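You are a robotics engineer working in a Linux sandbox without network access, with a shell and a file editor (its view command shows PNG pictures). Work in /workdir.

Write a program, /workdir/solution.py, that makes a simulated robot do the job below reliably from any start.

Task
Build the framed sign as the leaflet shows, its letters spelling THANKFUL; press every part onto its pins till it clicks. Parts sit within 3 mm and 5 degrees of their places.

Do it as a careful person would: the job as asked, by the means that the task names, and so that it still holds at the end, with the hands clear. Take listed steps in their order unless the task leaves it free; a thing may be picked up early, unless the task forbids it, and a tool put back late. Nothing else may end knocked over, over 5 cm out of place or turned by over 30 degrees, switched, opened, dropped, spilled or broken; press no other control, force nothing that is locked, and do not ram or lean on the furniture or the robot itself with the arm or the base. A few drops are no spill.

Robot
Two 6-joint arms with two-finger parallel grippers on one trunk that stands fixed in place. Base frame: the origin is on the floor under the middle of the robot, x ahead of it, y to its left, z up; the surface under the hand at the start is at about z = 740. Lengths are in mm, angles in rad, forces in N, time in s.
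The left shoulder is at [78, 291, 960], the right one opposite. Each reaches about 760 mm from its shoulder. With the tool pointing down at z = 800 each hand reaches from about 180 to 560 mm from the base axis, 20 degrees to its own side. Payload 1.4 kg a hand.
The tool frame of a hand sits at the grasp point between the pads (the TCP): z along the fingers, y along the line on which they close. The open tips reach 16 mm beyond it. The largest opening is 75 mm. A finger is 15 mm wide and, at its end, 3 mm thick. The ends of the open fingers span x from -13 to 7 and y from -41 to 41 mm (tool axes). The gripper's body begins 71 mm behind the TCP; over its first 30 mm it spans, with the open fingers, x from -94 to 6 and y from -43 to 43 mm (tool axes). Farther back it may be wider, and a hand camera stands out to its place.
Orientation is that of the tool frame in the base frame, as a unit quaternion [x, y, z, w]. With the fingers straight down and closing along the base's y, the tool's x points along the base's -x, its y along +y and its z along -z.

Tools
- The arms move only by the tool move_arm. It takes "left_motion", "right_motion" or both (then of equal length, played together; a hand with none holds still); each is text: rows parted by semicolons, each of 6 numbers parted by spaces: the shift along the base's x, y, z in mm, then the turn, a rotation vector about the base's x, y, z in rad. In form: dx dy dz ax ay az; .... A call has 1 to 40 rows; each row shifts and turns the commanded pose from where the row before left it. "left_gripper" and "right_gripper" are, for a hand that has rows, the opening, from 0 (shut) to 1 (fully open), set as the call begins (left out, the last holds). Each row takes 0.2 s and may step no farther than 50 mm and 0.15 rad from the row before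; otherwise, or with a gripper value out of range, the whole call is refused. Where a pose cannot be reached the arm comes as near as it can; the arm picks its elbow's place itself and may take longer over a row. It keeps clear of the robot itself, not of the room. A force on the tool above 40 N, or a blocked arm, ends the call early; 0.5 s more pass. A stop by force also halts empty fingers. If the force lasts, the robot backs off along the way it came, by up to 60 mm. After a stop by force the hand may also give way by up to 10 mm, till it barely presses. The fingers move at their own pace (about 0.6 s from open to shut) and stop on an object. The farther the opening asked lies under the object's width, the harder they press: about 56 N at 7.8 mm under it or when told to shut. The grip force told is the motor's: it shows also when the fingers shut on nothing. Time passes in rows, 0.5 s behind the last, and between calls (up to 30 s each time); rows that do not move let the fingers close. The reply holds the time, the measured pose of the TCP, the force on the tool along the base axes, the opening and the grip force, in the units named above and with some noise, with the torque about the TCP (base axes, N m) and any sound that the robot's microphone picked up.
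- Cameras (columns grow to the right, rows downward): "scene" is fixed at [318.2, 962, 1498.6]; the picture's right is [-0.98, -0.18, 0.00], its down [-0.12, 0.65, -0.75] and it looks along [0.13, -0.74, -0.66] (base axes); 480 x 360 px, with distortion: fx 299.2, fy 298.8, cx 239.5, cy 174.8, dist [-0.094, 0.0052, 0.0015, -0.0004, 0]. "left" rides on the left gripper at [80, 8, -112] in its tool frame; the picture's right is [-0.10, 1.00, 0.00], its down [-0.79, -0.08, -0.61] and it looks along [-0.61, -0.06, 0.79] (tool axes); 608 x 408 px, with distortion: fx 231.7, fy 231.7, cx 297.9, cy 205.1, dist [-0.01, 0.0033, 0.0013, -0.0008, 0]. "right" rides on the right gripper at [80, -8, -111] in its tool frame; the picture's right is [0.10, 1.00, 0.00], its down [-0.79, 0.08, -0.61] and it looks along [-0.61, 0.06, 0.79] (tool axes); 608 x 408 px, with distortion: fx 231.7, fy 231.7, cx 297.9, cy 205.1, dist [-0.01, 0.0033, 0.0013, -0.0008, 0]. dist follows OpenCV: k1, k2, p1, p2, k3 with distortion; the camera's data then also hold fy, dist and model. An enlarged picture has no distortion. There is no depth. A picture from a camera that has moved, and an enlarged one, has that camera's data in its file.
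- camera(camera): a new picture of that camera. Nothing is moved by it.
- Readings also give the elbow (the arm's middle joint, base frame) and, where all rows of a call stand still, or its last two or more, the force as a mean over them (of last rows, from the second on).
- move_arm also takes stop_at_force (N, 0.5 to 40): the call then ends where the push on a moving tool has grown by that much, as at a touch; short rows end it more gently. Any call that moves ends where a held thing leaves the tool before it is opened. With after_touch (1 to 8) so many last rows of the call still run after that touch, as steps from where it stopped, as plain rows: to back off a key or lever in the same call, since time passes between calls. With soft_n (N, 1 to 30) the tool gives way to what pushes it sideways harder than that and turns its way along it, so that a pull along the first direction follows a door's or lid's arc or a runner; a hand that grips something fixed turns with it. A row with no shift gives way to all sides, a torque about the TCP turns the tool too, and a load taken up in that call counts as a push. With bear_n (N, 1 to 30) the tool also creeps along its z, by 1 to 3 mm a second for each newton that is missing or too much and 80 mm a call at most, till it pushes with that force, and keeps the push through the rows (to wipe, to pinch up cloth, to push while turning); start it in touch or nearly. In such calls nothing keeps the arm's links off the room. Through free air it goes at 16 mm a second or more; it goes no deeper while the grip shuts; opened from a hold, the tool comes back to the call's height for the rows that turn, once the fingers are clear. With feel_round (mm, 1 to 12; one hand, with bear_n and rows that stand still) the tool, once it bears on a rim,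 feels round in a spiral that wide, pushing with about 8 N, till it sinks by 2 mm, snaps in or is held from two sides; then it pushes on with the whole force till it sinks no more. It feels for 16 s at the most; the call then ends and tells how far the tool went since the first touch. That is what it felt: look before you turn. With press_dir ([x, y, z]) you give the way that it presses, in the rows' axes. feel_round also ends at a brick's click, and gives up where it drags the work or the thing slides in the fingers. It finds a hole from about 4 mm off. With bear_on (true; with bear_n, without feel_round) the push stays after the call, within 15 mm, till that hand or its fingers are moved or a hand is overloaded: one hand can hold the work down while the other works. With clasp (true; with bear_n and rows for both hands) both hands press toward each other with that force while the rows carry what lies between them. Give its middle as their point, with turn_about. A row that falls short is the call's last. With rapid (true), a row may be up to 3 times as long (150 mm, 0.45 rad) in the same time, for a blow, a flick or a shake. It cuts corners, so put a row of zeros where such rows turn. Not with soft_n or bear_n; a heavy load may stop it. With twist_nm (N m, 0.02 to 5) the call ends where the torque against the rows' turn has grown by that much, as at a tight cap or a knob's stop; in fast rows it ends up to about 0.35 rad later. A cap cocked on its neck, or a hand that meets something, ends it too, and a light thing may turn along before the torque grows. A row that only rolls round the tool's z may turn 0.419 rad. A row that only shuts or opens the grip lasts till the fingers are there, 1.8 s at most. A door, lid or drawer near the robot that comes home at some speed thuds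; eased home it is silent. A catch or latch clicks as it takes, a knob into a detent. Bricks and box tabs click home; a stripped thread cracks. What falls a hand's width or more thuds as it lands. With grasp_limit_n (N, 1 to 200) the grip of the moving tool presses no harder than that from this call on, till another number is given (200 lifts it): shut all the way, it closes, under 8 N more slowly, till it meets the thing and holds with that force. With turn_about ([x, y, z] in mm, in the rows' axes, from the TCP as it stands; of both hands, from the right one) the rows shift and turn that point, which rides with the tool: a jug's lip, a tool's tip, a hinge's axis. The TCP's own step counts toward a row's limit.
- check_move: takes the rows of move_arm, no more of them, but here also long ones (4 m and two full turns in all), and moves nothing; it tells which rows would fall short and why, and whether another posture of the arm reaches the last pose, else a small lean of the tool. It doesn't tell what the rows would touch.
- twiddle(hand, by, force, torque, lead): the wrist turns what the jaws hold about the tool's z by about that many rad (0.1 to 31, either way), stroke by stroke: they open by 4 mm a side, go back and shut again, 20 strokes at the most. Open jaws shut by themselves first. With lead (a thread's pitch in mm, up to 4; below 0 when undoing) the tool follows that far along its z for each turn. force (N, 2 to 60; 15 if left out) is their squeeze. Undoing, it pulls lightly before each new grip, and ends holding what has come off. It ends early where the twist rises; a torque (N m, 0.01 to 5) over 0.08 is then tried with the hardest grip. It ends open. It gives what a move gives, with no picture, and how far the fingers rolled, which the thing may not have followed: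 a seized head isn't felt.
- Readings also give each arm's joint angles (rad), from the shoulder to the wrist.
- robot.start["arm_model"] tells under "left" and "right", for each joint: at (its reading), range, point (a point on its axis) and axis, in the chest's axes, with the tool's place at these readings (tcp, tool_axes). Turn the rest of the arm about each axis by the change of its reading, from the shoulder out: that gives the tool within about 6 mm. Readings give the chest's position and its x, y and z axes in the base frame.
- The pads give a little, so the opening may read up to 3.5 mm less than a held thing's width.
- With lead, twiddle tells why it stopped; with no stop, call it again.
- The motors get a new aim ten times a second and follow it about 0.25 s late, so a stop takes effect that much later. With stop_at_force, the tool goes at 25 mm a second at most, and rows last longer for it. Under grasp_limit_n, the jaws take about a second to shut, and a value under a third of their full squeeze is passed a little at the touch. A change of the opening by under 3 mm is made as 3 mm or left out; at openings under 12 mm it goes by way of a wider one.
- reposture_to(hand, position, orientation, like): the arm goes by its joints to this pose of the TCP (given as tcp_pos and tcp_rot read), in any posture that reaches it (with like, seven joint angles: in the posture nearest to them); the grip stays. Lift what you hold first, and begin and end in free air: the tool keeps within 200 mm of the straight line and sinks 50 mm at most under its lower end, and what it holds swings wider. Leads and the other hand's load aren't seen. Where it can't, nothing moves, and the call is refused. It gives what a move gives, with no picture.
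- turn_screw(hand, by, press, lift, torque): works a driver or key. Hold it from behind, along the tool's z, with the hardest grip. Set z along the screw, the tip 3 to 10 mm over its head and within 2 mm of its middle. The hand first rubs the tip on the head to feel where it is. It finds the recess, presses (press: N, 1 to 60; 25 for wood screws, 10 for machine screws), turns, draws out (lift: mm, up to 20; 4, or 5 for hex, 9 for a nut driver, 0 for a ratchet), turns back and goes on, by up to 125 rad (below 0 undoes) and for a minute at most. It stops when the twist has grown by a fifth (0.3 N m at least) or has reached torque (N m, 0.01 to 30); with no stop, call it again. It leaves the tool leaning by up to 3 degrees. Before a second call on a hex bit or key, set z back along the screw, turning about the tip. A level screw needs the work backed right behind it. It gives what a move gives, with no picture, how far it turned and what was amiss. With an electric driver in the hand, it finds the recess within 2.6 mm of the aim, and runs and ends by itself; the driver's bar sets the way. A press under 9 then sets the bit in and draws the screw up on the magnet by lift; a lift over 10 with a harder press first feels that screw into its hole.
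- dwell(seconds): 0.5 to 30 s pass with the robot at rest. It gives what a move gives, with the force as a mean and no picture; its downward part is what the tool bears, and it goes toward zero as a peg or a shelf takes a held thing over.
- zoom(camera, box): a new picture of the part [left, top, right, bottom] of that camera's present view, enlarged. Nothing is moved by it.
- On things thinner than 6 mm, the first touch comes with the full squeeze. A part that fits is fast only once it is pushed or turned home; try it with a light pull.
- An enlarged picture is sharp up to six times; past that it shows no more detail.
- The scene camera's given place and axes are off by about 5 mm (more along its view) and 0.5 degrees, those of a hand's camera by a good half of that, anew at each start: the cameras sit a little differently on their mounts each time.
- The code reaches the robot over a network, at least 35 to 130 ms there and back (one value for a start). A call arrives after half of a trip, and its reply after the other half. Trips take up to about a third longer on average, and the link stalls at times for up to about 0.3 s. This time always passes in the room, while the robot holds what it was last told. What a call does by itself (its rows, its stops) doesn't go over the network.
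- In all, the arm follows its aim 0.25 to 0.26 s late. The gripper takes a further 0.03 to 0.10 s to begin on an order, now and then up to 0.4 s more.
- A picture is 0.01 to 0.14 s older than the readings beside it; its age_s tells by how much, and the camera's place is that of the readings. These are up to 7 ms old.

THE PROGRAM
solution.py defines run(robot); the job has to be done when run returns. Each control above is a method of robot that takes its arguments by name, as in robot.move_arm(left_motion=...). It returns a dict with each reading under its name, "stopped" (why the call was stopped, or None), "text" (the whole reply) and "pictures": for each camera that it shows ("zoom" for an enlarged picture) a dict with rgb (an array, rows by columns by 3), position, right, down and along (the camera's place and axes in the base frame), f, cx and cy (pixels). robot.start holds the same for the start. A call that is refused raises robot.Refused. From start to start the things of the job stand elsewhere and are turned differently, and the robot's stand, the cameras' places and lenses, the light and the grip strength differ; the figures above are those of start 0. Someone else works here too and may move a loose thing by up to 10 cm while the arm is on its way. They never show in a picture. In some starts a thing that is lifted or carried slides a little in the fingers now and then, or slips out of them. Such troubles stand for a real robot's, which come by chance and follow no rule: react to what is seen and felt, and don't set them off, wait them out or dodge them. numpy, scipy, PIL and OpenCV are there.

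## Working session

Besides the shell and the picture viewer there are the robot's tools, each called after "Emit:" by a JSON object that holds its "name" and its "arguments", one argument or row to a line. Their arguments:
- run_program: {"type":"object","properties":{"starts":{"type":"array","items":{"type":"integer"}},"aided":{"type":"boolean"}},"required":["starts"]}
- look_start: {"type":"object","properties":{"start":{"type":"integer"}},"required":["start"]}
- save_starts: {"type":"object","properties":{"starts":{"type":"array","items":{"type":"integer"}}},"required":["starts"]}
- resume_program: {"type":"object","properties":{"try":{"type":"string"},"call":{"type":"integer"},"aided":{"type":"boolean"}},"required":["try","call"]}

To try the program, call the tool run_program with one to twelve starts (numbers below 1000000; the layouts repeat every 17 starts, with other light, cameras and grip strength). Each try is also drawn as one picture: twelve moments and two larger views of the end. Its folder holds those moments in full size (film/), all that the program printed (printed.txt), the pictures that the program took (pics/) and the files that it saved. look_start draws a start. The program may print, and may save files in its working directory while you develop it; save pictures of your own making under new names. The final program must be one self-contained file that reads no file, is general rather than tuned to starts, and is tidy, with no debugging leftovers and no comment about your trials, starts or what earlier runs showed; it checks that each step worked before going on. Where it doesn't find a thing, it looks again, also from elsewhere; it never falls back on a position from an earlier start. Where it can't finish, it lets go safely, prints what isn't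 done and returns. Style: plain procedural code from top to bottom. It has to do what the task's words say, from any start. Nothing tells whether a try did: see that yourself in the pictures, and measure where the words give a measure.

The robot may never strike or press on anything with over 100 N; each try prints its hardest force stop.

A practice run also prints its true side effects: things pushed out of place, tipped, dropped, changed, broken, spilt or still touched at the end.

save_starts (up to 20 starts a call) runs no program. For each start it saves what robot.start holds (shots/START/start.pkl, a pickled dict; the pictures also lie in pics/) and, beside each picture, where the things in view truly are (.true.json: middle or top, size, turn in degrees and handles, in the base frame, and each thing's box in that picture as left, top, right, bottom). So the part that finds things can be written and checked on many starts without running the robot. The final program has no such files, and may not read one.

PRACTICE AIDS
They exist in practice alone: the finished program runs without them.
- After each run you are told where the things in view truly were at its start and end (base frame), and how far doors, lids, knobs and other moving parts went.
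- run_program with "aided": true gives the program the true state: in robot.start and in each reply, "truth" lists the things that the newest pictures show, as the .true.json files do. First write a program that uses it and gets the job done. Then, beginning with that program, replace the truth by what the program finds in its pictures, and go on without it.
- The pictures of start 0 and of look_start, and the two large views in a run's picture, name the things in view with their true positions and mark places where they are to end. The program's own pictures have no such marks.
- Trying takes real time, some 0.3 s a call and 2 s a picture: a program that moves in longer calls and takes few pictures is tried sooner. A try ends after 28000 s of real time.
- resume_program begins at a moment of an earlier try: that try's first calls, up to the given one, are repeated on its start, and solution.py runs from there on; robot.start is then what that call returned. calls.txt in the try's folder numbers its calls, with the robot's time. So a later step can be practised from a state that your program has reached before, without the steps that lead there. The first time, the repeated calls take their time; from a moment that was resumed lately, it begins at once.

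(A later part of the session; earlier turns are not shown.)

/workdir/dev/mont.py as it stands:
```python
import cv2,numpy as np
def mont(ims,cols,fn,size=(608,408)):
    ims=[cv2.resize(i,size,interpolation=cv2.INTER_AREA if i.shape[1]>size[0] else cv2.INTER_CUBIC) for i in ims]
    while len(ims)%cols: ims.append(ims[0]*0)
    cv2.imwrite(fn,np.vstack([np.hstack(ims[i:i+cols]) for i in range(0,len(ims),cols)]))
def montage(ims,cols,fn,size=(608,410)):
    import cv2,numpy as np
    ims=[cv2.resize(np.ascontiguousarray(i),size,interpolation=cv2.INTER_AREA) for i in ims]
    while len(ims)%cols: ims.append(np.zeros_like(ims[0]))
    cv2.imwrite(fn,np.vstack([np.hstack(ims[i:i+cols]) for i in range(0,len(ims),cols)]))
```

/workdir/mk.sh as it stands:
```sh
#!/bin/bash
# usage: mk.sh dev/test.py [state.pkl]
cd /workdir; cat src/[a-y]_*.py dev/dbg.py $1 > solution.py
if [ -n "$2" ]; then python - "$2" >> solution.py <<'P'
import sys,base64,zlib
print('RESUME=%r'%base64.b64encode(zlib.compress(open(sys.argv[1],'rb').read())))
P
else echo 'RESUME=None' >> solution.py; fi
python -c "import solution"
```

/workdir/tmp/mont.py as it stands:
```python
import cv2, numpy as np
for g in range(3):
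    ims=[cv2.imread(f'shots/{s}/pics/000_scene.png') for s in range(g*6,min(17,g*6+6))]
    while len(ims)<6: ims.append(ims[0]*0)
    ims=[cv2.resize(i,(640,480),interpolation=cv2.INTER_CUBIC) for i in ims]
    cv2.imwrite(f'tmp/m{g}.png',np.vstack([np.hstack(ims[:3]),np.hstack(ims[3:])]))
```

```bash
cd /workdir; cat src/h_hand.py src/i_act.py dev/dbg.py dev/t5.py
```

```text
# ---------------------------------------------------------------- grasps and clearance

def finger_cloud():
    points = []
    for z in (16, 13, 10, 7, 3, -2, -7, -12, -20, -30, -40, -50, -62):
        back, outer, rear = (np.interp(-z, (-16, 11.2, 62), values) for values in ((-4.8, -28.5, -72), (3, 7.6, 28), (3, 5, 12)))
        for s in np.linspace(0, 1, 4 if z > -10 else 6):
            points += [(6.5 + s * (back - 6.5), y, z) for y in (0, outer + s * (rear - outer))]
    return np.array(points)


FINGER_CLOUD = finger_cloud()
BODY_CLOUD = np.array([(x, y, z) for x in np.linspace(-94, 6, 8) for y in np.linspace(-43, 43, 7) for z in (-70, -84)]
                      + [(30 * np.cos(a) - 44, 30 * np.sin(a), z) for a in np.arange(12) * np.pi / 6 for z in (-105, -130, -160)]
                      + [(86 + x, y, z - 120) for x, z in ((18, 0), (0, 18), (-18, 0), (0, -18)) for y in (-22, 0, 22)])
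RELIEF_LOW = np.array([-100, -1000])


def gripper_cloud(gap):
    finger = FINGER_CLOUD + (0, gap / 2, 0)
    return np.vstack([finger, finger * (1, -1, 1), BODY_CLOUD])


def relief(items, grow):
    """Height above the table for each square mm, with the (kind, pose) items grown sideways by some mm."""
    heights = np.zeros((2000, 1200), np.uint8)
    for kind, T in sorted(items, key=lambda item: item[1][2, 3] + SHAPES[item[0]]['h']):
        shape, top = SHAPES[kind], T[2, 3] - TABLE + SHAPES[kind]['h']
        loops = [np.round((place(T, np.c_[loop, 0 * loop[:, 0]])[:, :2] - RELIEF_LOW) * 16).astype(np.int32)
                 for loop in shape['loops']]
        cv2.fillPoly(heights, loops, int(top * 4), shift=4)
        for x, y, radius, height in shape['pins']:
            spot = np.round(place(T, (x, y, 0))[:2] - RELIEF_LOW).astype(int)
            cv2.circle(heights, spot, int(radius + .5), int((top + height) * 4), -1)
    return cv2.dilate(heights, cv2.getStructuringElement(cv2.MORPH_ELLIPSE, (2 * grow + 1,) * 2))


def height_at(heights, X):
    ij = np.round(X[..., :2] - RELIEF_LOW).astype(int)
    return TABLE + heights[np.clip(ij[..., 1], 0, 1999), np.clip(ij[..., 0], 0, 1199)] / 4


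def headroom(heights, T, gap):
    """How far the gripper could sink from the poses T; its body is to keep some distance of its own."""
    cloud = gripper_cloud(gap)
    X = place(T, cloud)
    return (X[..., 2] - height_at(heights, X) - np.clip(-cloud[:, 2] / 12, 0, 5)).min(-1)


# Where the pads close on the small parts: x, y, the turn from closing along y, and the width there.
QUARTER = np.pi / 2
GRIP_SPOTS = {'T': [(0, 0, 0, 44), (0, 17.5, QUARTER, 33)],
              'H': [(12, 0, 0, 44), (-10, 0, 0, 44), (0, 0, QUARTER, 33)],
              'A': [(6.8, 0, 0, 44), (-6.8, 0, 0, 44)],
              'N': [(12, 0, 0, 44), (-10, 0, 0, 44), (0, 0, QUARTER, 33)],
              'K': [(-10, 0, 0, 44), (11, 0, 0, 44), (.2, -17, QUARTER, 32.4)],
              'F': [(-10, 0, 0, 44), (0, 17.5, QUARTER, 33)],
              'U': [(7, 0, 0, 44), (-7, 0, 0, 44), (0, 3, QUARTER, 33)],
              'L': [(-10, 0, 0, 44), (0, -17.5, QUARTER, 33)],
              'left sprig': [(-21, 1.8, 0, 34.2), (3, -1.8, 0, 37.7)],
              'right sprig': [(21, 1.8, 0, 34.2), (-3, -1.8, 0, 37.7)],
              'heart': [(0, 8, QUARTER, 42.2)]}
TIP_HEIGHTS = {'word plank': [5, 11.6], 'long rail': [13], 'short rail': [13, 19.4]}


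def make_grasps(kind):
    """Ways to hold the part: tool poses in its frame, widths, and costs for carrying it and for seating it."""
    shape, rows = SHAPES[kind], []
    spots = GRIP_SPOTS.get(kind) or [(x, 0, 0, 2 * shape['high'][1]) for x in (-130, -90, -60, -30, 0, 30, 60, 90, 130)
                                     if abs(x) < shape['high'][0] - 12]
    marks = np.array([(x, y, shape['h']) for x, y, *_ in (*shape['holes'], *shape['pins'])])
    for x, y, angle, width in spots:
        for yaw in (angle, angle + np.pi):
            for tilt in (-.2, 0, .2, .4, .6, .8):
                for tip in TIP_HEIGHTS.get(kind, [3]):
                    G = downward(np.zeros(3), yaw, tilt)
                    G[:2, 3], G[2, 3] = (x, y) - place(G, (5 * max(tilt, 0) - 1, 0, 12))[:2], \
                        tip - place(G, FINGER_EDGE)[:, 2].min()
                    ahead = place(inv(G), marks)[:, 0]
                    carry = (x / 75) ** 2 * (1 + (kind == 'word plank')) + 3 * (tilt - .1) ** 2 + 4 / (shape['h'] - tip)
                    fit_to_seat = abs(x) < 65 and tilt < .5 and ((ahead > -92) & (ahead < 74)).any()
                    rows.append((G, width, carry, carry + 3 * (tilt - .15) ** 2 if fit_to_seat else np.inf))
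    return dict(zip(('G', 'width', 'carry', 'seating'), map(np.array, zip(*rows))))


GRASPS = {kind: make_grasps(kind) for kind in SHAPES if kind != 'board'}


# ---------------------------------------------------------------- handling

STIFFNESS = np.array([250, 300, 250, 13, 13, 8])


def nudge(hand, d, step=10.0, **options):
    """Shift and turn the command by d."""
    command = arms[hand]['command']
    return send(hand, in_rows([command, moved(command, d, command[:3, 3])], step), **options)


def approach(hand, T, step=10.0, **options):
    """Move the command by what the tool lacks to the true pose T, which makes up for the arm's lag."""
    return nudge(hand, offset(tool_pose(hand), T), step, **options)


def relax(hand, **options):
    return send(hand, in_rows([arms[hand]['command'], arms[hand]['read']], 10), **options)


def push(hand, force):
    """Lead the joints so far beyond where they are that the tool pushes straight down."""
    read = arms[hand]['read']
    q = joints(hand, read)[0]
    nominal, lever = chain(hand, q)
    goal = chain(hand, q - force * lever * .3 / STIFFNESS)[0] @ inv(nominal) @ read
    return send(hand, in_rows([arms[hand]['command'], goal], 3))

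# ================================================================ development aids
import pickle, time, traceback, types
np.set_printoptions(precision=2, suppress=True, linewidth=200)
LOG=[];DB={'n':0,'t':0.,'t0':time.time(),'truth':{},'lines':[]}
def say(*a):
    DB['lines'].append('%d t%.0f '%(DB['n'],DB['t'])+' '.join(('%.2f'%v if isinstance(v,float) else str(v)) for v in a))
    open('trace.txt','a').write(DB['lines'][-1]+'\n')
def spy(real):
    def method(n):
        def f(**k):
            r=getattr(real,n)(**k);DB['n']+=1;DB['t']=r.get('t',DB['t'])
            r2=dict(r);r2['pictures']={a:{**p,'rgb':cv2.imencode('.jpg',p['rgb'][:,:,::-1],[1,97,cv2.IMWRITE_JPEG_SAMPLING_FACTOR,cv2.IMWRITE_JPEG_SAMPLING_FACTOR_444])[1]} for a,p in r['pictures'].items()}
            LOG.append((n,k,r2))
            if 'truth' in r:DB['truth']=r['truth']
            if n!='zoom':
                extra=[l for l in r['text'].split('\n') if not l.startswith(('t:','left_','right_','chest','truth','left joints allow','right joints allow')) and l.strip()]
                if extra: say('   >>',' | '.join(extra)[:330])
            return r
        return f
    LOG.append(('start',{},{k:v for k,v in real.start.items()}))
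    return types.SimpleNamespace(start=real.start,Refused=real.Refused,**{n:method(n) for n in ('move_arm','zoom','dwell','camera','check_move')})
def watch(name,fmt):
    f=globals()[name]
    def g(*a,**k):
        r=f(*a,**k)
        try:say(name,*fmt(r,*a,**k))
        except Exception as e:say(name,'fmt error',repr(e))
        return r
    globals()[name]=g
def xyz(T): return None if T is None else '(%.1f %.1f %.1f %.1fd)'%(*T[:3,3],np.degrees(yaw_of(T)))
def six(d): return '[%.2f %.2f %.2f | %.2f %.2f %.2f]'%(*d[:3],*np.degrees(d[3:]))
def fs(f): return ('none',) if f is None else (f.get('kind',''),xyz(f['T']),'s%.2f m%.2f n%d'%(f['score'],f['marks'],f['count']),'lead %.2f'%f['lead'] if 'lead' in f else '')
def overlay(name,picture,items,others=()):
    im=np.ascontiguousarray((255*(picture['pixels'][:,:,::-1]/255)**.7).astype(np.uint8));im[picture['mask']]//=2
    S=solid(items,others)(EYE,picture,5.)
    for u,kd in zip(project(picture,S[:,:3])[0],S[:,6]):
        cv2.circle(im,tuple(np.round(u*16).astype(int)),11,[(0,0,255),(0,255,0),(255,0,255),(0,255,255),(0,128,255),(255,255,0)][int(kd)],-1,cv2.LINE_AA,4)
    cv2.imwrite('o%04d_%s.jpg'%(DB['n'],name),im)
def state(): return dict(parts=parts,arms=arms,table_seen=table_seen,sightings=sightings)
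def dump():
    pickle.dump(LOG,open('log.pkl','wb'));pickle.dump(state(),open('state.pkl','wb'))
def guarded(f,real):
    try:f(spy(real))
    except Exception:
        say(traceback.format_exc());print(traceback.format_exc()[-700:])
    dump();print('real %.0f s'%(time.time()-DB['t0']))
def checkpoint():
    pickle.dump(state(),open('ck%04d.pkl'%DB['n'],'wb'))
def resume(r):
    global robot
    import base64,zlib
    robot=r;s=pickle.loads(zlib.decompress(base64.b64decode(RESUME)))
    parts[:]=s['parts'];arms.update(s['arms']);sightings[:]=s['sightings'];table_seen[:]=s['table_seen']
    if 'left_tcp_pos' in r.start:take_readings(r.start)
def find(kind): return [p for p in parts if p['kind']==kind][0]
def rd(hand,what=''):
    a=arms[hand];say(what,'true',xyz(tool_pose(hand)),'lag',six(offset(a['command'],a['read'])),'F',a['force'],'gap %.1f'%a['gap'])
def tr(name):
    say([(t['centre'],t['yaw'],t['tilt']) for t in DB['truth'] if t['name'].startswith(name)])
def choose(hand,part,seat):
    board=parts[0];gs=GRASPS[part['kind']];G=np.array([g['G'] for g in gs])
    H=relief(standing(part),1)
    cost=np.array([g['seating']+(1e3 if headroom(H,board['T']@seat@g['G'],g['width']+3)<.5 else 0) for g in gs])
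    for T in (part['T'],board['T']@seat):cost+=1e3*(np.minimum(margin(hand,T@G),margin(hand,raised(T@G,30)))<4)
    i=cost.argmin();say('choose',part['kind'],cost[i],xyz(G[i]));return gs[i]
def grab(hand,part,g):
    kind=part['kind']
    bring(hand,raised(part['T']@g['G'],45),gap=g['width']+14);rd(hand,'hover')
    f=measure(hand,part);say(*fs(f),f['error']);part['T']=f['T']
    approach(hand,raised(part['T']@g['G'],SHAPES[kind]['h']+6))
    f=measure(hand,part,1);say(*fs(f),f['error']);part['T']=f['T']
    for dz in (6,0):
        W=raised(part['T']@g['G'],dz);approach(hand,W);say('miss',six(offset(W,tool_pose(hand))))
    set_gap(hand,0);rd(hand,'shut')
    go_straight(hand,raised(W,35));rd(hand,'lifted')
    held=inv(g['G']);pics=close_ups(hand,kind,tool_pose(hand)@held)
    f=fit(solid([(kind,EYE)]),tool_pose(hand)@held,[2,2,2,.04,.04,.04],pics,tool_pose(hand)[:3,3]);say('held',*fs(f),six(offset(tool_pose(hand)@held,f['T'])),f['error'])
    overlay('held',pics[0],[(kind,f['T'])]);part['T']=None
    sightings[:]=[s for s in sightings if s['part'] is not part]
    return inv(tool_pose(hand))@f['T']
def both(hand,part,seat,held,sp):
    board=parts[0];kind=part['kind'];tool=tool_pose(hand);S=board['T']@seat
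    box=SHAPES[kind]['box']*1.
    if kind in SMALL:pics=[snap(hand,np.vstack([place(S,box*1.6),place(tool@held,box)]))]
    else:pics=[snap(hand,place(tool,[(x,y,20) for x in (-60,85) for y in (-55,55)]))]
    pics.append(snap(hand))
    fh=fit(solid([(kind,EYE)]),tool@held,[1,1,1,.01,.01,.01],pics,tool[:3,3])
    fb=fit(solid(items_of(board),standing(board)+[(kind,fh['T'])]),board['T'],[sp,sp,sp,.003*sp,.003*sp,.003*sp],pics,S[:3,3])
    say('held',*fs(fh),six(offset(tool@held,fh['T'])),fh['error']*(1,1,1,57,57,57));say('board',*fs(fb),six(offset(S,fb['T']@seat)),fb['error']*(1,1,1,57,57,57))
    overlay('both',pics[0],[(k,fb['T']@T) for k,T in items_of(board)]+[(kind,fh['T'])])
    board['T']=fb['T'];held=inv(tool)@fh['T'];say('rel',six(offset(EYE,inv(board['T']@seat)@fh['T'])))
    return held
def seat_it(hand,part,seat,held,g,top):
    board=parts[0]
    W=lambda dz:board['T']@seat@flat(0,0,0,dz)@inv(held)
    def rel(w):say(w,six(offset(EYE,inv(board['T']@seat)@tool_pose(hand)@held)),'F',arms[hand]['force'])
    bring(hand,W(60),height=TABLE+90);held=both(hand,part,seat,held,3)
    approach(hand,W(top+12));held=both(hand,part,seat,held,.7)
    line_up(hand,W(top+2));rel('lined')
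    nudge(hand,np.r_[0,0,-top-2,0,0,0],3);rel('down')
    both(hand,part,seat,held,.7)
    if MODE=='release':
        relax(hand);rel('relaxed');set_gap(hand,g['width']+6);rel('open')
        nudge(hand,np.r_[0,0,30,0,0,0]);check(hand,part,seat)
        p=place(board['T']@seat,(30*(part['kind'] in LARGE),0,SHAPES[part['kind']]['h']));T=tool_pose(hand);T[:3,3]=p-T[:3,:3]@(4,0,16.5)
        go_straight(hand,raised(T,25),gap=0);set_gap(hand,0);line_up(hand,raised(T,4));nudge(hand,np.r_[0,0,-3,0,0,0],3)
        for F in (2,4,6,8,11,14,18,22,26):
            r=push(hand,F);say('push',F,six(offset(T,tool_pose(hand))),arms[hand]['force'])
            if 'snap' in r['text']:break
        relax(hand);relax(hand)
    else:
        for F in (3,6,9,12,16,20,24):
            r=push(hand,F);rel('push %d'%F)
            if 'snap' in r['text']:break
        go_straight(hand,W(0));rel('relaxed');set_gap(hand,g['width']+6);rel('open')
    nudge(hand,np.r_[0,0,30,0,0,0]);check(hand,part,seat)
    part['seat']=seat
def check(hand,part,seat):
    board=parts[0];kind=part['kind'];S=board['T']@seat;tool=tool_pose(hand);box=SHAPES[kind]['box']*1.
    if kind in SMALL:pics=[snap(hand,place(S,box*1.6))]
    else:pics=[snap(hand,place(tool,[(x,y,50) for x in (-60,85) for y in (-55,55)]))]
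    pics.append(snap(hand))
    fb=fit(solid(items_of(board),standing(board)+[(kind,S)]),board['T'],[1,1,1,.003,.003,.003],pics,S[:3,3])
    fh=fit(solid([(kind,EYE)],[(k,fb['T']@T) for k,T in items_of(board)]),fb['T']@seat,[.5,.5,2,.01,.01,.005],pics)
    say('CHECK',*fs(fb),*fs(fh),six(offset(EYE,inv(fb['T']@seat)@fh['T'])),fh['error']*(1,1,1,57,57,57))
    overlay('check',pics[0],[(k,fb['T']@T) for k,T in items_of(board)]+[(kind,fh['T'])])
def line_up(hand,T,tolerance=.6,reach=20):
    trim=np.zeros(6)
    for _ in range(5):
        goal=read_pose(hand,moved(T,trim,T[:3,3]));above=raised(goal,5)
        send(hand,in_rows([arms[hand]['command'],above],10)+in_rows([above,goal],2.6))
        miss=offset(tool_pose(hand),T);say('   line',six(miss))
        if norm(miss[:2])+reach*abs(miss[5])<tolerance and abs(miss[2])<1.5:break
        trim+=.75*miss
def do(hand,i,top):
    kind,seat=SEATS[i];part=[p for p in parts if p['kind']==kind and p['seat'] is None and p['T'] is not None][0]
    g=choose(hand,part,seat);held=grab(hand,part,g);seat_it(hand,part,seat,held,g,top)
def main(r):
    resume(r)
    global MODE
    MODE='release'
    do('left',0,8.5);tr('two')
    do('right',15+2,7.5)
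    MODE='push'
    do('left',3,11.5)
def run(r): guarded(main,r)
```

View /workdir/start0/pics/000_scene.png

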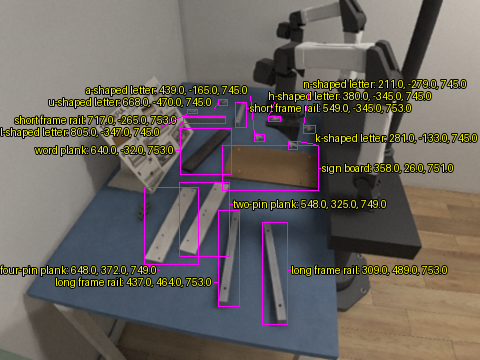

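```bash
cd /workdir; cat dev/lay.py dev/t3.py dev/replay.py dev/show.py; ls shots shots/0 shots/0/pics tmp | head -80; cat runs/018_start0/trace.txt | head -120
```

```text
import json,glob,numpy as np,sys
sys.path.insert(0,'/workdir')
import solution as S
NAME={'sign board':'board','two-pin plank':'top plank','four-pin plank':'bottom plank','word plank':'word plank','long frame rail':'long rail','short frame rail':'short rail'}
def kind_of(n):
    if n in NAME:return NAME[n]
    if 'shaped letter' in n:return n[0].upper()
    if 'heart' in n:return 'heart'
    if 'sprig' in n:return n
    return None
def truth(s):
    out={}
    for f in sorted(glob.glob('/workdir/shots/%d/pics/*.true.json'%s)):
        d=json.load(open(f));d=d if isinstance(d,list) else d.get('things',d)
        for t in d:
            if 'centre' in t: out[(t['name'],tuple(t['centre']))]=t
    return list(out.values())
def tip_pose(point,yaw,tilt,roll):
    T=downward(np.zeros(3),yaw,tilt,roll)
    P=place(T,[(x,y,16) for x in (-4.75,6) for y in (-2.9,2.9)])
    w=np.exp(-(P[:,2]-P[:,2].min())/.5);c=w@P/w.sum();c[2]=P[:,2].min()
    return pose(T[:3,:3],point-c)
def tr(name):
    say([(t['centre'],t['yaw'],t['tilt']) for t in DB['truth'] if t['name'].startswith(name)])
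def dragtest(hand,kind,local,tilt,roll,name,pen,dist,edge=None):
    part=find(kind);h=SHAPES[kind]['h']
    def at(dz,back=0):
        p=place(part['T'],np.r_[local,h]);d=p[:2]-BASE[hand][:2];yaw=np.arctan2(d[1],d[0]);d/=norm(d)
        if edge:
            s=np.arange(0,60,.25);ins=depth_in(SHAPES[kind],place(inv(part['T']),p+np.outer(s,np.r_[d,0]))[:,:2])>0
            p=p+np.r_[d,0]*(s[ins].max()+edge)
        return tip_pose(p+np.r_[-back*d,dz],yaw,tilt,roll)
    say('=====',kind,tilt,roll,pen,edge,'margin',margin(hand,at(0)),margin(hand,at(15)))
    bring(hand,at(20),gap=0);set_gap(hand,0)
    f=measure(hand,part,8);say(*fs(f),xyz(part['T']));tr(name)
    if f:part['T']=f['T']
    for dz in (3,-pen):
        go_straight(hand,at(dz),5);rd(hand,'dz %d'%dz)
    p=snap(hand,place(part['T'],SHAPES[kind]['box']),60);overlay(kind,p,[(kind,part['T'])]);tr(name)
    go_straight(hand,at(-pen,dist),6);rd(hand,'back %d'%dist)
    p=snap(hand);overlay(kind,p,[(kind,part['T'])]);tr(name)
    go_straight(hand,at(25,dist),10)
    p=snap(hand);tr(name)
    t=[t for t in DB['truth'] if t['name'].startswith(name)][0]
    part['T']=flat(*t['centre'][:2],np.radians(t['yaw']))
def main(r):
    resume(r)
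    dragtest('left','top plank',(-40,0),.2,-1.57,'two',12,25)
    dragtest('left','top plank',(-40,0),.5,0,'two',12,25)
    dragtest('left','bottom plank',(0,0),.7,-1.57,'four',15,25)
    dragtest('left','bottom plank',(0,0),.9,-1.57,'four',12,25,5)
    dragtest('right','T',(0,16),.9,1.57,'t-',10,40)
    dragtest('right','U',(0,-17),.9,1.57,'u-',10,60,5)
def run(r): guarded(main,r)
"""Replay a logged run offline against the current code (valid while the same calls are made)."""
import pickle,cv2,types,numpy as np
def load(run):
    L=pickle.load(open('/workdir/runs/%s/log.pkl'%run,'rb'))
    return L
def dec(r):
    r=dict(r);r['pictures']={a:{**p,'rgb':(cv2.imdecode(p['rgb'],1)[:,:,::-1].copy() if p['rgb'].ndim<3 else p['rgb'])} for a,p in r['pictures'].items()};return r
def img(L,n):
    return list(dec(L[n][2])['pictures'].values())[0]['rgb'][:,:,::-1]
import sys;sys.path.insert(0,'/workdir')
import solution as S
def restore(run):
    s=pickle.load(open('/workdir/runs/%s/state.pkl'%run,'rb'))
    S.parts[:]=s['parts'];S.arms.update(s['arms']);S.sightings[:]=s['sightings'];S.table_seen[:]=s['table_seen']
    S.say=lambda *a:print(*[('%.2f'%v if isinstance(v,float) else v) for v in a])
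    return load(run)
def pic(L,n):
    name,k,r=L[n];hand=k['camera'];d=dec(r)['pictures']['zoom']
    gap=[L[i][2][hand+'_finger_gap'] for i in range(n) if hand+'_finger_gap' in L[i][2]][-1]
    cam=S.camera_pose(d)
    return S.aim(dict(hand=hand,pixels=d['rgb'].astype(np.float32),f=d['f'],c=np.array([d['cx'],d['cy']]),read=cam@S.inv(S.arms[hand]['told mount']),gap=gap))
def over(picture,items,others=(),scale=1):
    im=np.ascontiguousarray((255*(picture['pixels'][:,:,::-1]/255)**.7).astype(np.uint8));im[picture['mask']]=(im[picture['mask']]*.7).astype(np.uint8)
    im=cv2.resize(im,None,fx=scale,fy=scale,interpolation=cv2.INTER_CUBIC)
    E=S.solid(items,others)(S.EYE,picture,5.)
    for u,kd in zip(S.project(picture,E[:,:3])[0],E[:,6]):
        cv2.circle(im,tuple(np.round(((u+.5)*scale-.5)*16).astype(int)),11,[(0,0,255),(0,255,0),(255,0,255),(0,255,255),(0,128,255),(255,255,0)][int(kd)],-1,cv2.LINE_AA,4)
    return im
import sys,glob;sys.path.insert(0,'/workdir/dev')
from mont import *
run=sorted(glob.glob('/workdir/runs/'+sys.argv[1]+'*'))[-1]
fs=sorted(glob.glob(run+'/o*.jpg'))
if len(sys.argv)>3: fs=[f for f in fs if int(sys.argv[2])<=int(f.split('/')[-1][1:5])<=int(sys.argv[3])]
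ims=[]
for f in fs[:20]:
    im=cv2.imread(f);cv2.putText(im,f.split('/')[-1][1:-4],(5,28),0,1,(0,255,255),2);ims.append(im)
cols=2 if len(ims)<=4 else 3 if len(ims)<=9 else 4
montage(ims,cols,'/workdir/tmp/m.png',{2:(608,410),3:(480,324),4:(380,256)}[cols])
shots:
0
1
10
11
12
13
14
15
16
2
3
4
5
6
7
8
9

shots/0:
pics
start.pkl

shots/0/pics:
000_left.json
000_left.png
000_left.true.json
000_right.json
000_right.png
000_right.true.json
000_scene.json
000_scene.png
000_scene.true.json

tmp:
V.pkl
V2.pkl
X.pkl
a1.py
a10.py
a11.py
a12.py
a2.py
a3.py
a4.py
a5.py
a6.py
a7.py
a8.py
a9.py
b1.py
b2.py
b3.py
b4.py
ba.py
m.png
m0.png
m1.png
m2.png
mont.py
x.png
0 t0 choose top plank 0.54 (-2.4 0.0 20.1 180.0d)
2 t111 hover true (548.1 327.6 807.2 83.1d) lag [-0.12 1.85 2.12 | 0.12 -0.13 0.58] F [-3.9 -0.4  0.1] gap 67.6
4 t111  (548.2 322.4 740.3 -97.6d) s1.00 m1.00 n441  [0.05 0.22 0.14 0.   0.   0.  ]
7 t113  (548.7 322.5 741.0 -97.6d) s1.00 m1.00 n567  [0.04 0.23 0.1  0.   0.   0.  ]
8 t114 miss [-0.33 -0.55 2.48 | -0.15 0.14 -0.02]
9 t115 miss [0.48 -1.19 -0.44 | -0.15 0.13 -0.18]
10 t117 shut true (550.0 323.6 759.7 82.2d) lag [-0.34 0.07 0.45 | -0.13 -0.14 0.36] F [-2.8  0.  -0.5] gap 53.6
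11 t118 lifted true (548.3 324.6 792.4 82.4d) lag [-0.81 -0.30 -3.57 | -0.13 0.30 -0.03] F [ 0.7 -1.  -1.5] gap 53.6
13 t118 held  (548.3 322.9 774.0 -97.5d) s1.00 m1.00 n456  [0.46 0.73 1.64 | 0.15 0.05 0.14] [0.14 0.46 0.16 0.   0.01 0.  ]
16 t122 held  (357.0 79.7 809.3 -0.9d) s1.00 m1.00 n280  [0.44 -0.76 0.13 | 0.00 -0.16 0.03] [0.35 0.12 0.18 0.47 0.15 0.05]
16 t122 board  (358.6 24.0 739.1 -0.8d) s0.98 m0.76 n185  [1.45 -1.78 -0.84 | 0.08 -0.12 -0.09] [0.97 0.25 0.68 0.31 0.16 0.12]
16 t122 rel [-2.21 0.40 60.15 | -0.05 0.21 -0.15]
19 t124 held  (360.4 79.7 770.0 -0.7d) s1.00 m1.00 n278  [-0.16 -0.09 0.18 | 0.00 -0.01 -0.11] [0.35 0.12 0.18 0.46 0.15 0.05]
19 t124 board  (358.8 25.1 738.6 -0.7d) s0.98 m0.69 n188  [0.12 1.13 -0.46 | 0.06 0.02 0.06] [0.62 0.12 0.25 0.11 0.09 0.08]
19 t124 rel [0.96 -0.65 21.32 | -0.15 0.06 0.02]
20 t126    line [0.62 0.48 0.06 | 0.14 -0.06 0.10]
21 t127    line [0.21 0.08 -0.35 | 0.15 -0.06 -0.02]
21 t127 lined [-0.22 -0.13 10.85 | -0.15 0.06 0.02] F [ 0.   0.2 -0.4]
22 t129 down [0.39 0.15 1.58 | -0.04 0.05 0.03] F [-1.  -0.4  3.9]
24 t129 held  (359.7 80.5 750.3 -0.7d) s1.00 m1.00 n280  [-0.18 -0.05 0.06 | -0.01 -0.07 0.01] [0.35 0.12 0.18 0.47 0.15 0.05]
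24 t129 board  (358.8 24.8 738.1 -0.7d) s0.98 m0.57 n161  [-0.03 -0.34 -0.46 | 0.02 0.02 0.01] [0.68 0.14 0.26 0.11 0.1  0.08]
24 t129 rel [0.23 0.44 2.10 | -0.07 -0.04 0.03]
25 t130 relaxed [0.13 0.15 2.15 | -0.16 -0.07 -0.11] F [ 1.3 -1.3  3. ]
26 t131 open [-0.72 0.85 1.63 | -0.16 0.15 0.01] F [-0.5  1.4  0. ]
29 t133 CHECK  (358.7 24.8 739.2 -0.7d) s0.98 m0.72 n188   (359.6 80.5 751.4 -0.7d) s1.00 m1.00 n348  [0.22 0.40 2.05 | -0.01 0.02 -0.02] [0.3  0.06 0.19 0.47 0.13 0.05]
32 t137    line [-1.01 -1.12 -1.29 | -0.17 0.31 -0.24]
33 t138    line [0.59 -0.52 -0.26 | -0.19 0.19 -0.13]
34 t140    line [-0.03 0.47 0.40 | 0.14 -0.17 -0.21]
36 t142 push 2 [-0.16 0.15 2.64 | -0.38 -0.04 0.18] [ 0.7 -1.5  8.4]
37 t142 push 4 [-0.06 0.45 2.65 | -0.38 -0.16 0.18] [ 1.  -1.2  8.5]
38 t143 push 6 [-0.26 0.56 2.17 | -0.50 -0.26 0.16] [-1.2 -0.2 10.1]
39 t144 push 8 [-0.46 0.46 2.17 | -0.50 -0.26 0.16] [ 2.3 -0.8 13.7]
40 t145 push 11 [-0.65 0.66 1.66 | -0.50 -0.15 0.17] [-0.9  1.3 15.4]
41 t146    >> heard: snap
41 t146 push 14 [-0.63 0.67 0.48 | -0.63 -0.25 0.27] [ 0.7 -0.9 17.7]
46 t149 CHECK  (358.9 24.7 739.3 -0.7d) s0.95 m0.68 n275   (359.8 80.1 750.2 -0.7d) s1.00 m1.00 n247  [0.16 0.08 0.81 | 0.04 -0.07 -0.01] [0.23 0.07 0.24 0.49 0.28 0.06]
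46 t149 [([359.0, 81.0, 759.0], -1.0, 0)]
46 t149 choose heart 0.54 (-0.0 5.6 20.1 -90.0d)
48 t156 hover true (351.8 -557.0 807.3 45.7d) lag [-0.53 -0.01 2.23 | 0.28 -0.08 0.56] F [-1.1  0.5  0.6] gap 56.2
49 t156  (354.6 -554.0 740.0 135.0d) s0.98 m1.00 n222  [0.14 0.17 0.31 0.   0.   0.  ]
51 t158  (354.4 -553.8 739.9 134.9d) s0.94 m1.00 n269  [0.09 0.11 0.17 0.   0.   0.  ]
52 t159 miss [0.22 0.22 -0.61 | -0.15 -0.08 -0.25]
53 t160 miss [0.76 0.84 -0.37 | 0.09 0.28 -0.02]
54 t161 shut true (350.2 -557.9 759.4 44.8d) lag [-0.33 0.29 1.04 | 0.15 -0.08 -0.04] F [-0.4  0.7  0.9] gap 40.3
55 t163 lifted true (349.9 -556.8 793.9 44.9d) lag [-0.49 1.03 -1.04 | -0.07 0.09 -0.01] F [-0.8  1.3 -0.5] gap 40.3
56 t163 held  (353.5 -553.0 774.5 135.0d) s0.96 m0.97 n225  [-0.35 -0.13 0.64 | 0.09 -0.36 0.09] [0.13 0.16 0.25 0.   0.   0.  ]
59 t171 held  (359.0 81.1 819.8 -0.7d) s0.99 m0.98 n209  [-0.41 0.10 -0.32 | -0.04 0.03 0.07] [0.1  0.34 0.41 0.4  0.37 0.32]
59 t171 board  (356.1 26.2 740.3 -0.6d) s0.97 m0.83 n768  [-2.73 1.52 1.75 | -0.50 0.10 0.09] [0.13 0.11 0.23 0.12 0.08 0.05]
59 t171 rel [2.31 -0.53 60.01 | 0.56 -0.31 -0.04]
62 t173 held  (357.0 79.1 778.5 -0.6d) s0.96 m0.95 n245  [-0.06 -0.43 -0.81 | -0.09 0.01 0.07] [0.08 0.26 0.32 0.34 0.3  0.25]
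62 t173 board  (355.9 25.9 740.1 -0.6d) s0.84 m0.71 n669  [-0.14 -0.32 -0.13 | 0.08 0.04 -0.01] [0.29 0.09 0.15 0.09 0.08 0.06]
62 t173 rel [0.41 -2.05 18.85 | -0.18 0.22 0.02]
63 t174    line [-0.11 -0.17 -1.52 | 0.17 -0.03 -0.25]
64 t176    line [-0.01 -0.46 -0.70 | 0.01 -0.03 -0.25]
64 t176 lined [0.02 0.45 10.20 | -0.01 0.03 0.25] F [-0.3  0.3  0.8]
65 t177 down [-0.50 0.12 0.55 | -0.25 0.27 0.28] F [0.  0.6 2.6]
67 t177 held  (356.1 81.4 761.1 -0.4d) s0.93 m0.98 n238  [0.00 0.28 0.88 | 0.19 -0.03 -0.03] [0.09 0.28 0.34 0.36 0.32 0.26]
67 t177 board  (355.7 26.6 739.7 -0.5d) s0.89 m0.78 n732  [-0.34 0.77 -0.50 | -0.07 -0.04 0.12] [0.29 0.09 0.13 0.06 0.07 0.06]
67 t177 rel [-0.15 -0.37 1.93 | 0.01 0.29 0.12]
68 t178 relaxed [-0.03 -0.41 2.23 | -0.10 0.23 0.15] F [1.1 1.4 0.1]
69 t180 open [-0.45 -0.54 1.74 | -0.18 0.31 0.16] F [-0.2  0.  -0.2]
72 t181 CHECK  (355.8 27.1 740.9 -0.5d) s0.82 m0.79 n783   (356.1 82.1 762.0 -0.5d) s0.96 m0.95 n259  [-0.15 -0.15 1.53 | 0.17 -0.07 0.02] [0.07 0.26 0.34 0.35 0.32 0.19]
75 t186    line [0.64 -1.06 -2.37 | -0.08 0.09 -0.15]
76 t187    line [-0.15 0.25 -0.59 | -0.00 0.00 -0.16]
78 t189 push 2 [-0.24 -0.37 3.08 | 0.17 -0.16 0.06] [1.4 1.9 5.1]
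79 t190 push 4 [-0.73 0.03 2.88 | 0.08 -0.09 0.15] [2.8 2.6 5.4]
80 t190 push 6 [-0.43 -0.77 2.10 | 0.00 -0.00 0.16] [-2.2 -2.1  6.5]
81 t191 push 8 [-0.92 -0.58 1.71 | -0.08 -0.10 0.32] [ 0.8  0.6 10.4]
82 t192 push 11 [-1.60 -0.69 0.52 | -0.24 0.04 0.50] [-1.1 -1.  12.4]
83 t193    >> heard: snap
83 t193 push 14 [-1.51 -1.11 -0.79 | -0.00 -0.05 0.65] [ 0.5  2.8 16.3]
88 t197 CHECK  (357.0 25.9 740.8 -0.7d) s0.83 m0.80 n775   (357.6 81.1 760.8 -0.6d) s0.97 m1.00 n254  [-0.10 -0.02 0.44 | 0.06 -0.08 0.04] [0.07 0.26 0.35 0.35 0.31 0.19]
88 t197 choose long rail 0.04 (-2.4 0.0 29.1 180.0d)
90 t205 hover true (309.9 486.5 814.3 -77.0d) lag [-0.30 -0.33 0.26 | -0.14 0.22 -0.11] F [-2.  -1.   0.2] gap 36.1
92 t205  (310.3 491.5 739.7 103.2d) s0.98 m1.00 n386  [0.22 0.81 0.23 0.   0.01 0.  ]
95 t206  (309.8 491.6 739.4 103.4d) s0.92 m0.81 n439  [0.12 0.48 0.16 0.   0.   0.  ]
96 t208 miss [-0.49 -0.45 -0.45 | 0.02 0.26 0.00]
97 t209 miss [0.35 0.90 0.21 | 0.21 -0.24 0.27]
98 t210 shut true (310.8 489.7 768.2 -76.4d) lag [0.80 0.04 -0.24 | 0.26 -0.03 0.16] F [0.  0.4 1.7] gap 21.3
99 t211 lifted true (309.8 488.3 801.4 -76.6d) lag [-0.50 -1.10 -2.06 | 0.03 0.10 -0.02] F [ 0.  -0.5 -1.9] gap 21.3
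101 t211 held  (309.9 490.7 772.1 103.3d) s0.99 m0.00 n207  [0.71 0.14 -0.26 | -0.05 -0.04 -0.11] [0.51 1.95 0.65 0.01 0.04 0.  ]
104 t216 held  (356.3 121.2 807.4 -0.1d) s0.99 m0.00 n155  [0.06 0.37 -0.04 | 0.01 -0.13 -0.05] [1.   0.12 0.52 0.57 0.43 0.1 ]
104 t216 board  (358.8 24.5 738.5 -0.8d) s0.95 m0.81 n415  [3.56 -2.15 -0.29 | 0.52 0.06 -0.28] [0.63 0.41 1.08 0.22 0.1  0.07]
104 t216 rel [-3.91 2.80 58.55 | -0.13 -0.27 0.66]
107 t218 held  (360.6 118.1 773.9 -0.8d) s0.97 m0.00 n157  [0.01 0.04 0.04 | -0.00 -0.02 -0.01] [1.   0.12 0.53 0.57 0.44 0.1 ]
107 t218 board  (358.7 24.4 738.3 -0.8d) s0.97 m0.88 n403  [-0.03 -0.14 -0.14 | 0.05 -0.00 -0.02] [0.28 0.18 0.38 0.08 0.09 0.06]
107 t218 rel [0.50 -0.10 25.16 | -0.21 -0.06 -0.03]
108 t219    line [0.43 -0.62 0.06 | 0.10 -0.16 -0.10]
109 t221    line [-0.36 -0.23 0.74 | 0.12 0.18 -0.10]
109 t221 lined [0.45 0.18 12.77 | -0.12 -0.18 0.10] F [-0.3 -0.5  0. ]
110 t222 down [0.04 -0.51 2.08 | -0.10 -0.06 -0.02] F [-0.1  1.2  5.1]
112 t222 held  (360.3 117.8 749.9 -0.8d) s0.99 m0.00 n153  [0.21 0.01 -0.84 | 0.03 -0.40 -0.01] [1.   0.12 0.55 0.57 0.45 0.1 ]
112 t222 board  (358.5 23.9 738.0 -0.8d) s0.99 m0.94 n365  [-0.19 -0.49 -0.23 | 0.08 -0.01 -0.04] [0.3  0.2  0.35 0.08 0.09 0.07]
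112 t222 rel [0.43 -0.01 1.47 | -0.14 -0.45 0.01]
113 t224 push 3 [0.19 0.28 2.12 | -0.20 -0.17 0.14] F [ 1.9 -1.1  6.1]
114 t224 push 6 [0.30 0.79 1.50 | -0.19 0.06 0.14] F [-1.1  1.5  9.4]
115 t225 push 9 [0.32 1.50 1.00 | -0.20 0.05 0.25] F [ 1.5 -0.8 13.5]
116 t226 push 12 [-0.02 1.64 0.51 | -0.32 0.17 0.36] F [-2.7  0.8 16.6]
117 t227    >> heard: snap
117 t227 push 16 [-0.51 1.69 -0.85 | -0.19 0.40 0.26] F [-3.6  1.7 21.8]
118 t228 relaxed [-0.21 -0.07 1.01 | -0.29 0.06 0.01] F [ 2.8 -1.   4.4]
119 t229 open [-0.01 0.44 -0.83 | -0.09 -0.06 0.27] F [ 2.2 -0.4  1.6]
122 t231 CHECK  (358.7 23.8 738.8 -0.9d) s0.97 m0.92 n382   (360.2 118.0 748.9 -0.8d) s1.00 m1.00 n294  [0.02 0.31 -0.43 | -0.16 -0.43 0.06] [0.49 0.22 0.41 0.51 0.24 0.05]
```

```bash
cd /workdir; cat dev/t2.py; ./mk.sh dev/t2.py && echo ok
```

```text
watch('calibrate_mount',lambda r,h:(h,r,six(offset(arms[h]['told mount'],arms[h]['mount']))))
watch('best_fit',lambda r,*a:fs(r))
watch('calibrate_arms',lambda r:(len(r),np.sort(r)[-4:],float(np.median(r))))
watch('take_stock',lambda r,h:(h,[p['kind'] for p in missing()],[b.round().tolist() for b in r[1]]))
watch('board_outline',lambda r,p:(xyz(r),))
def main(r):
    ok=get_ready(r);print(ok,[p['kind'] for p in missing()])
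    for p in parts:say(p['kind'],xyz(p['T']))
    for h in HANDS:e=arms[h]['error'];say(h,np.degrees(e[:12]),six(e[12:18]),six(e[18:]))
def run(r): guarded(main,r)
ok
```

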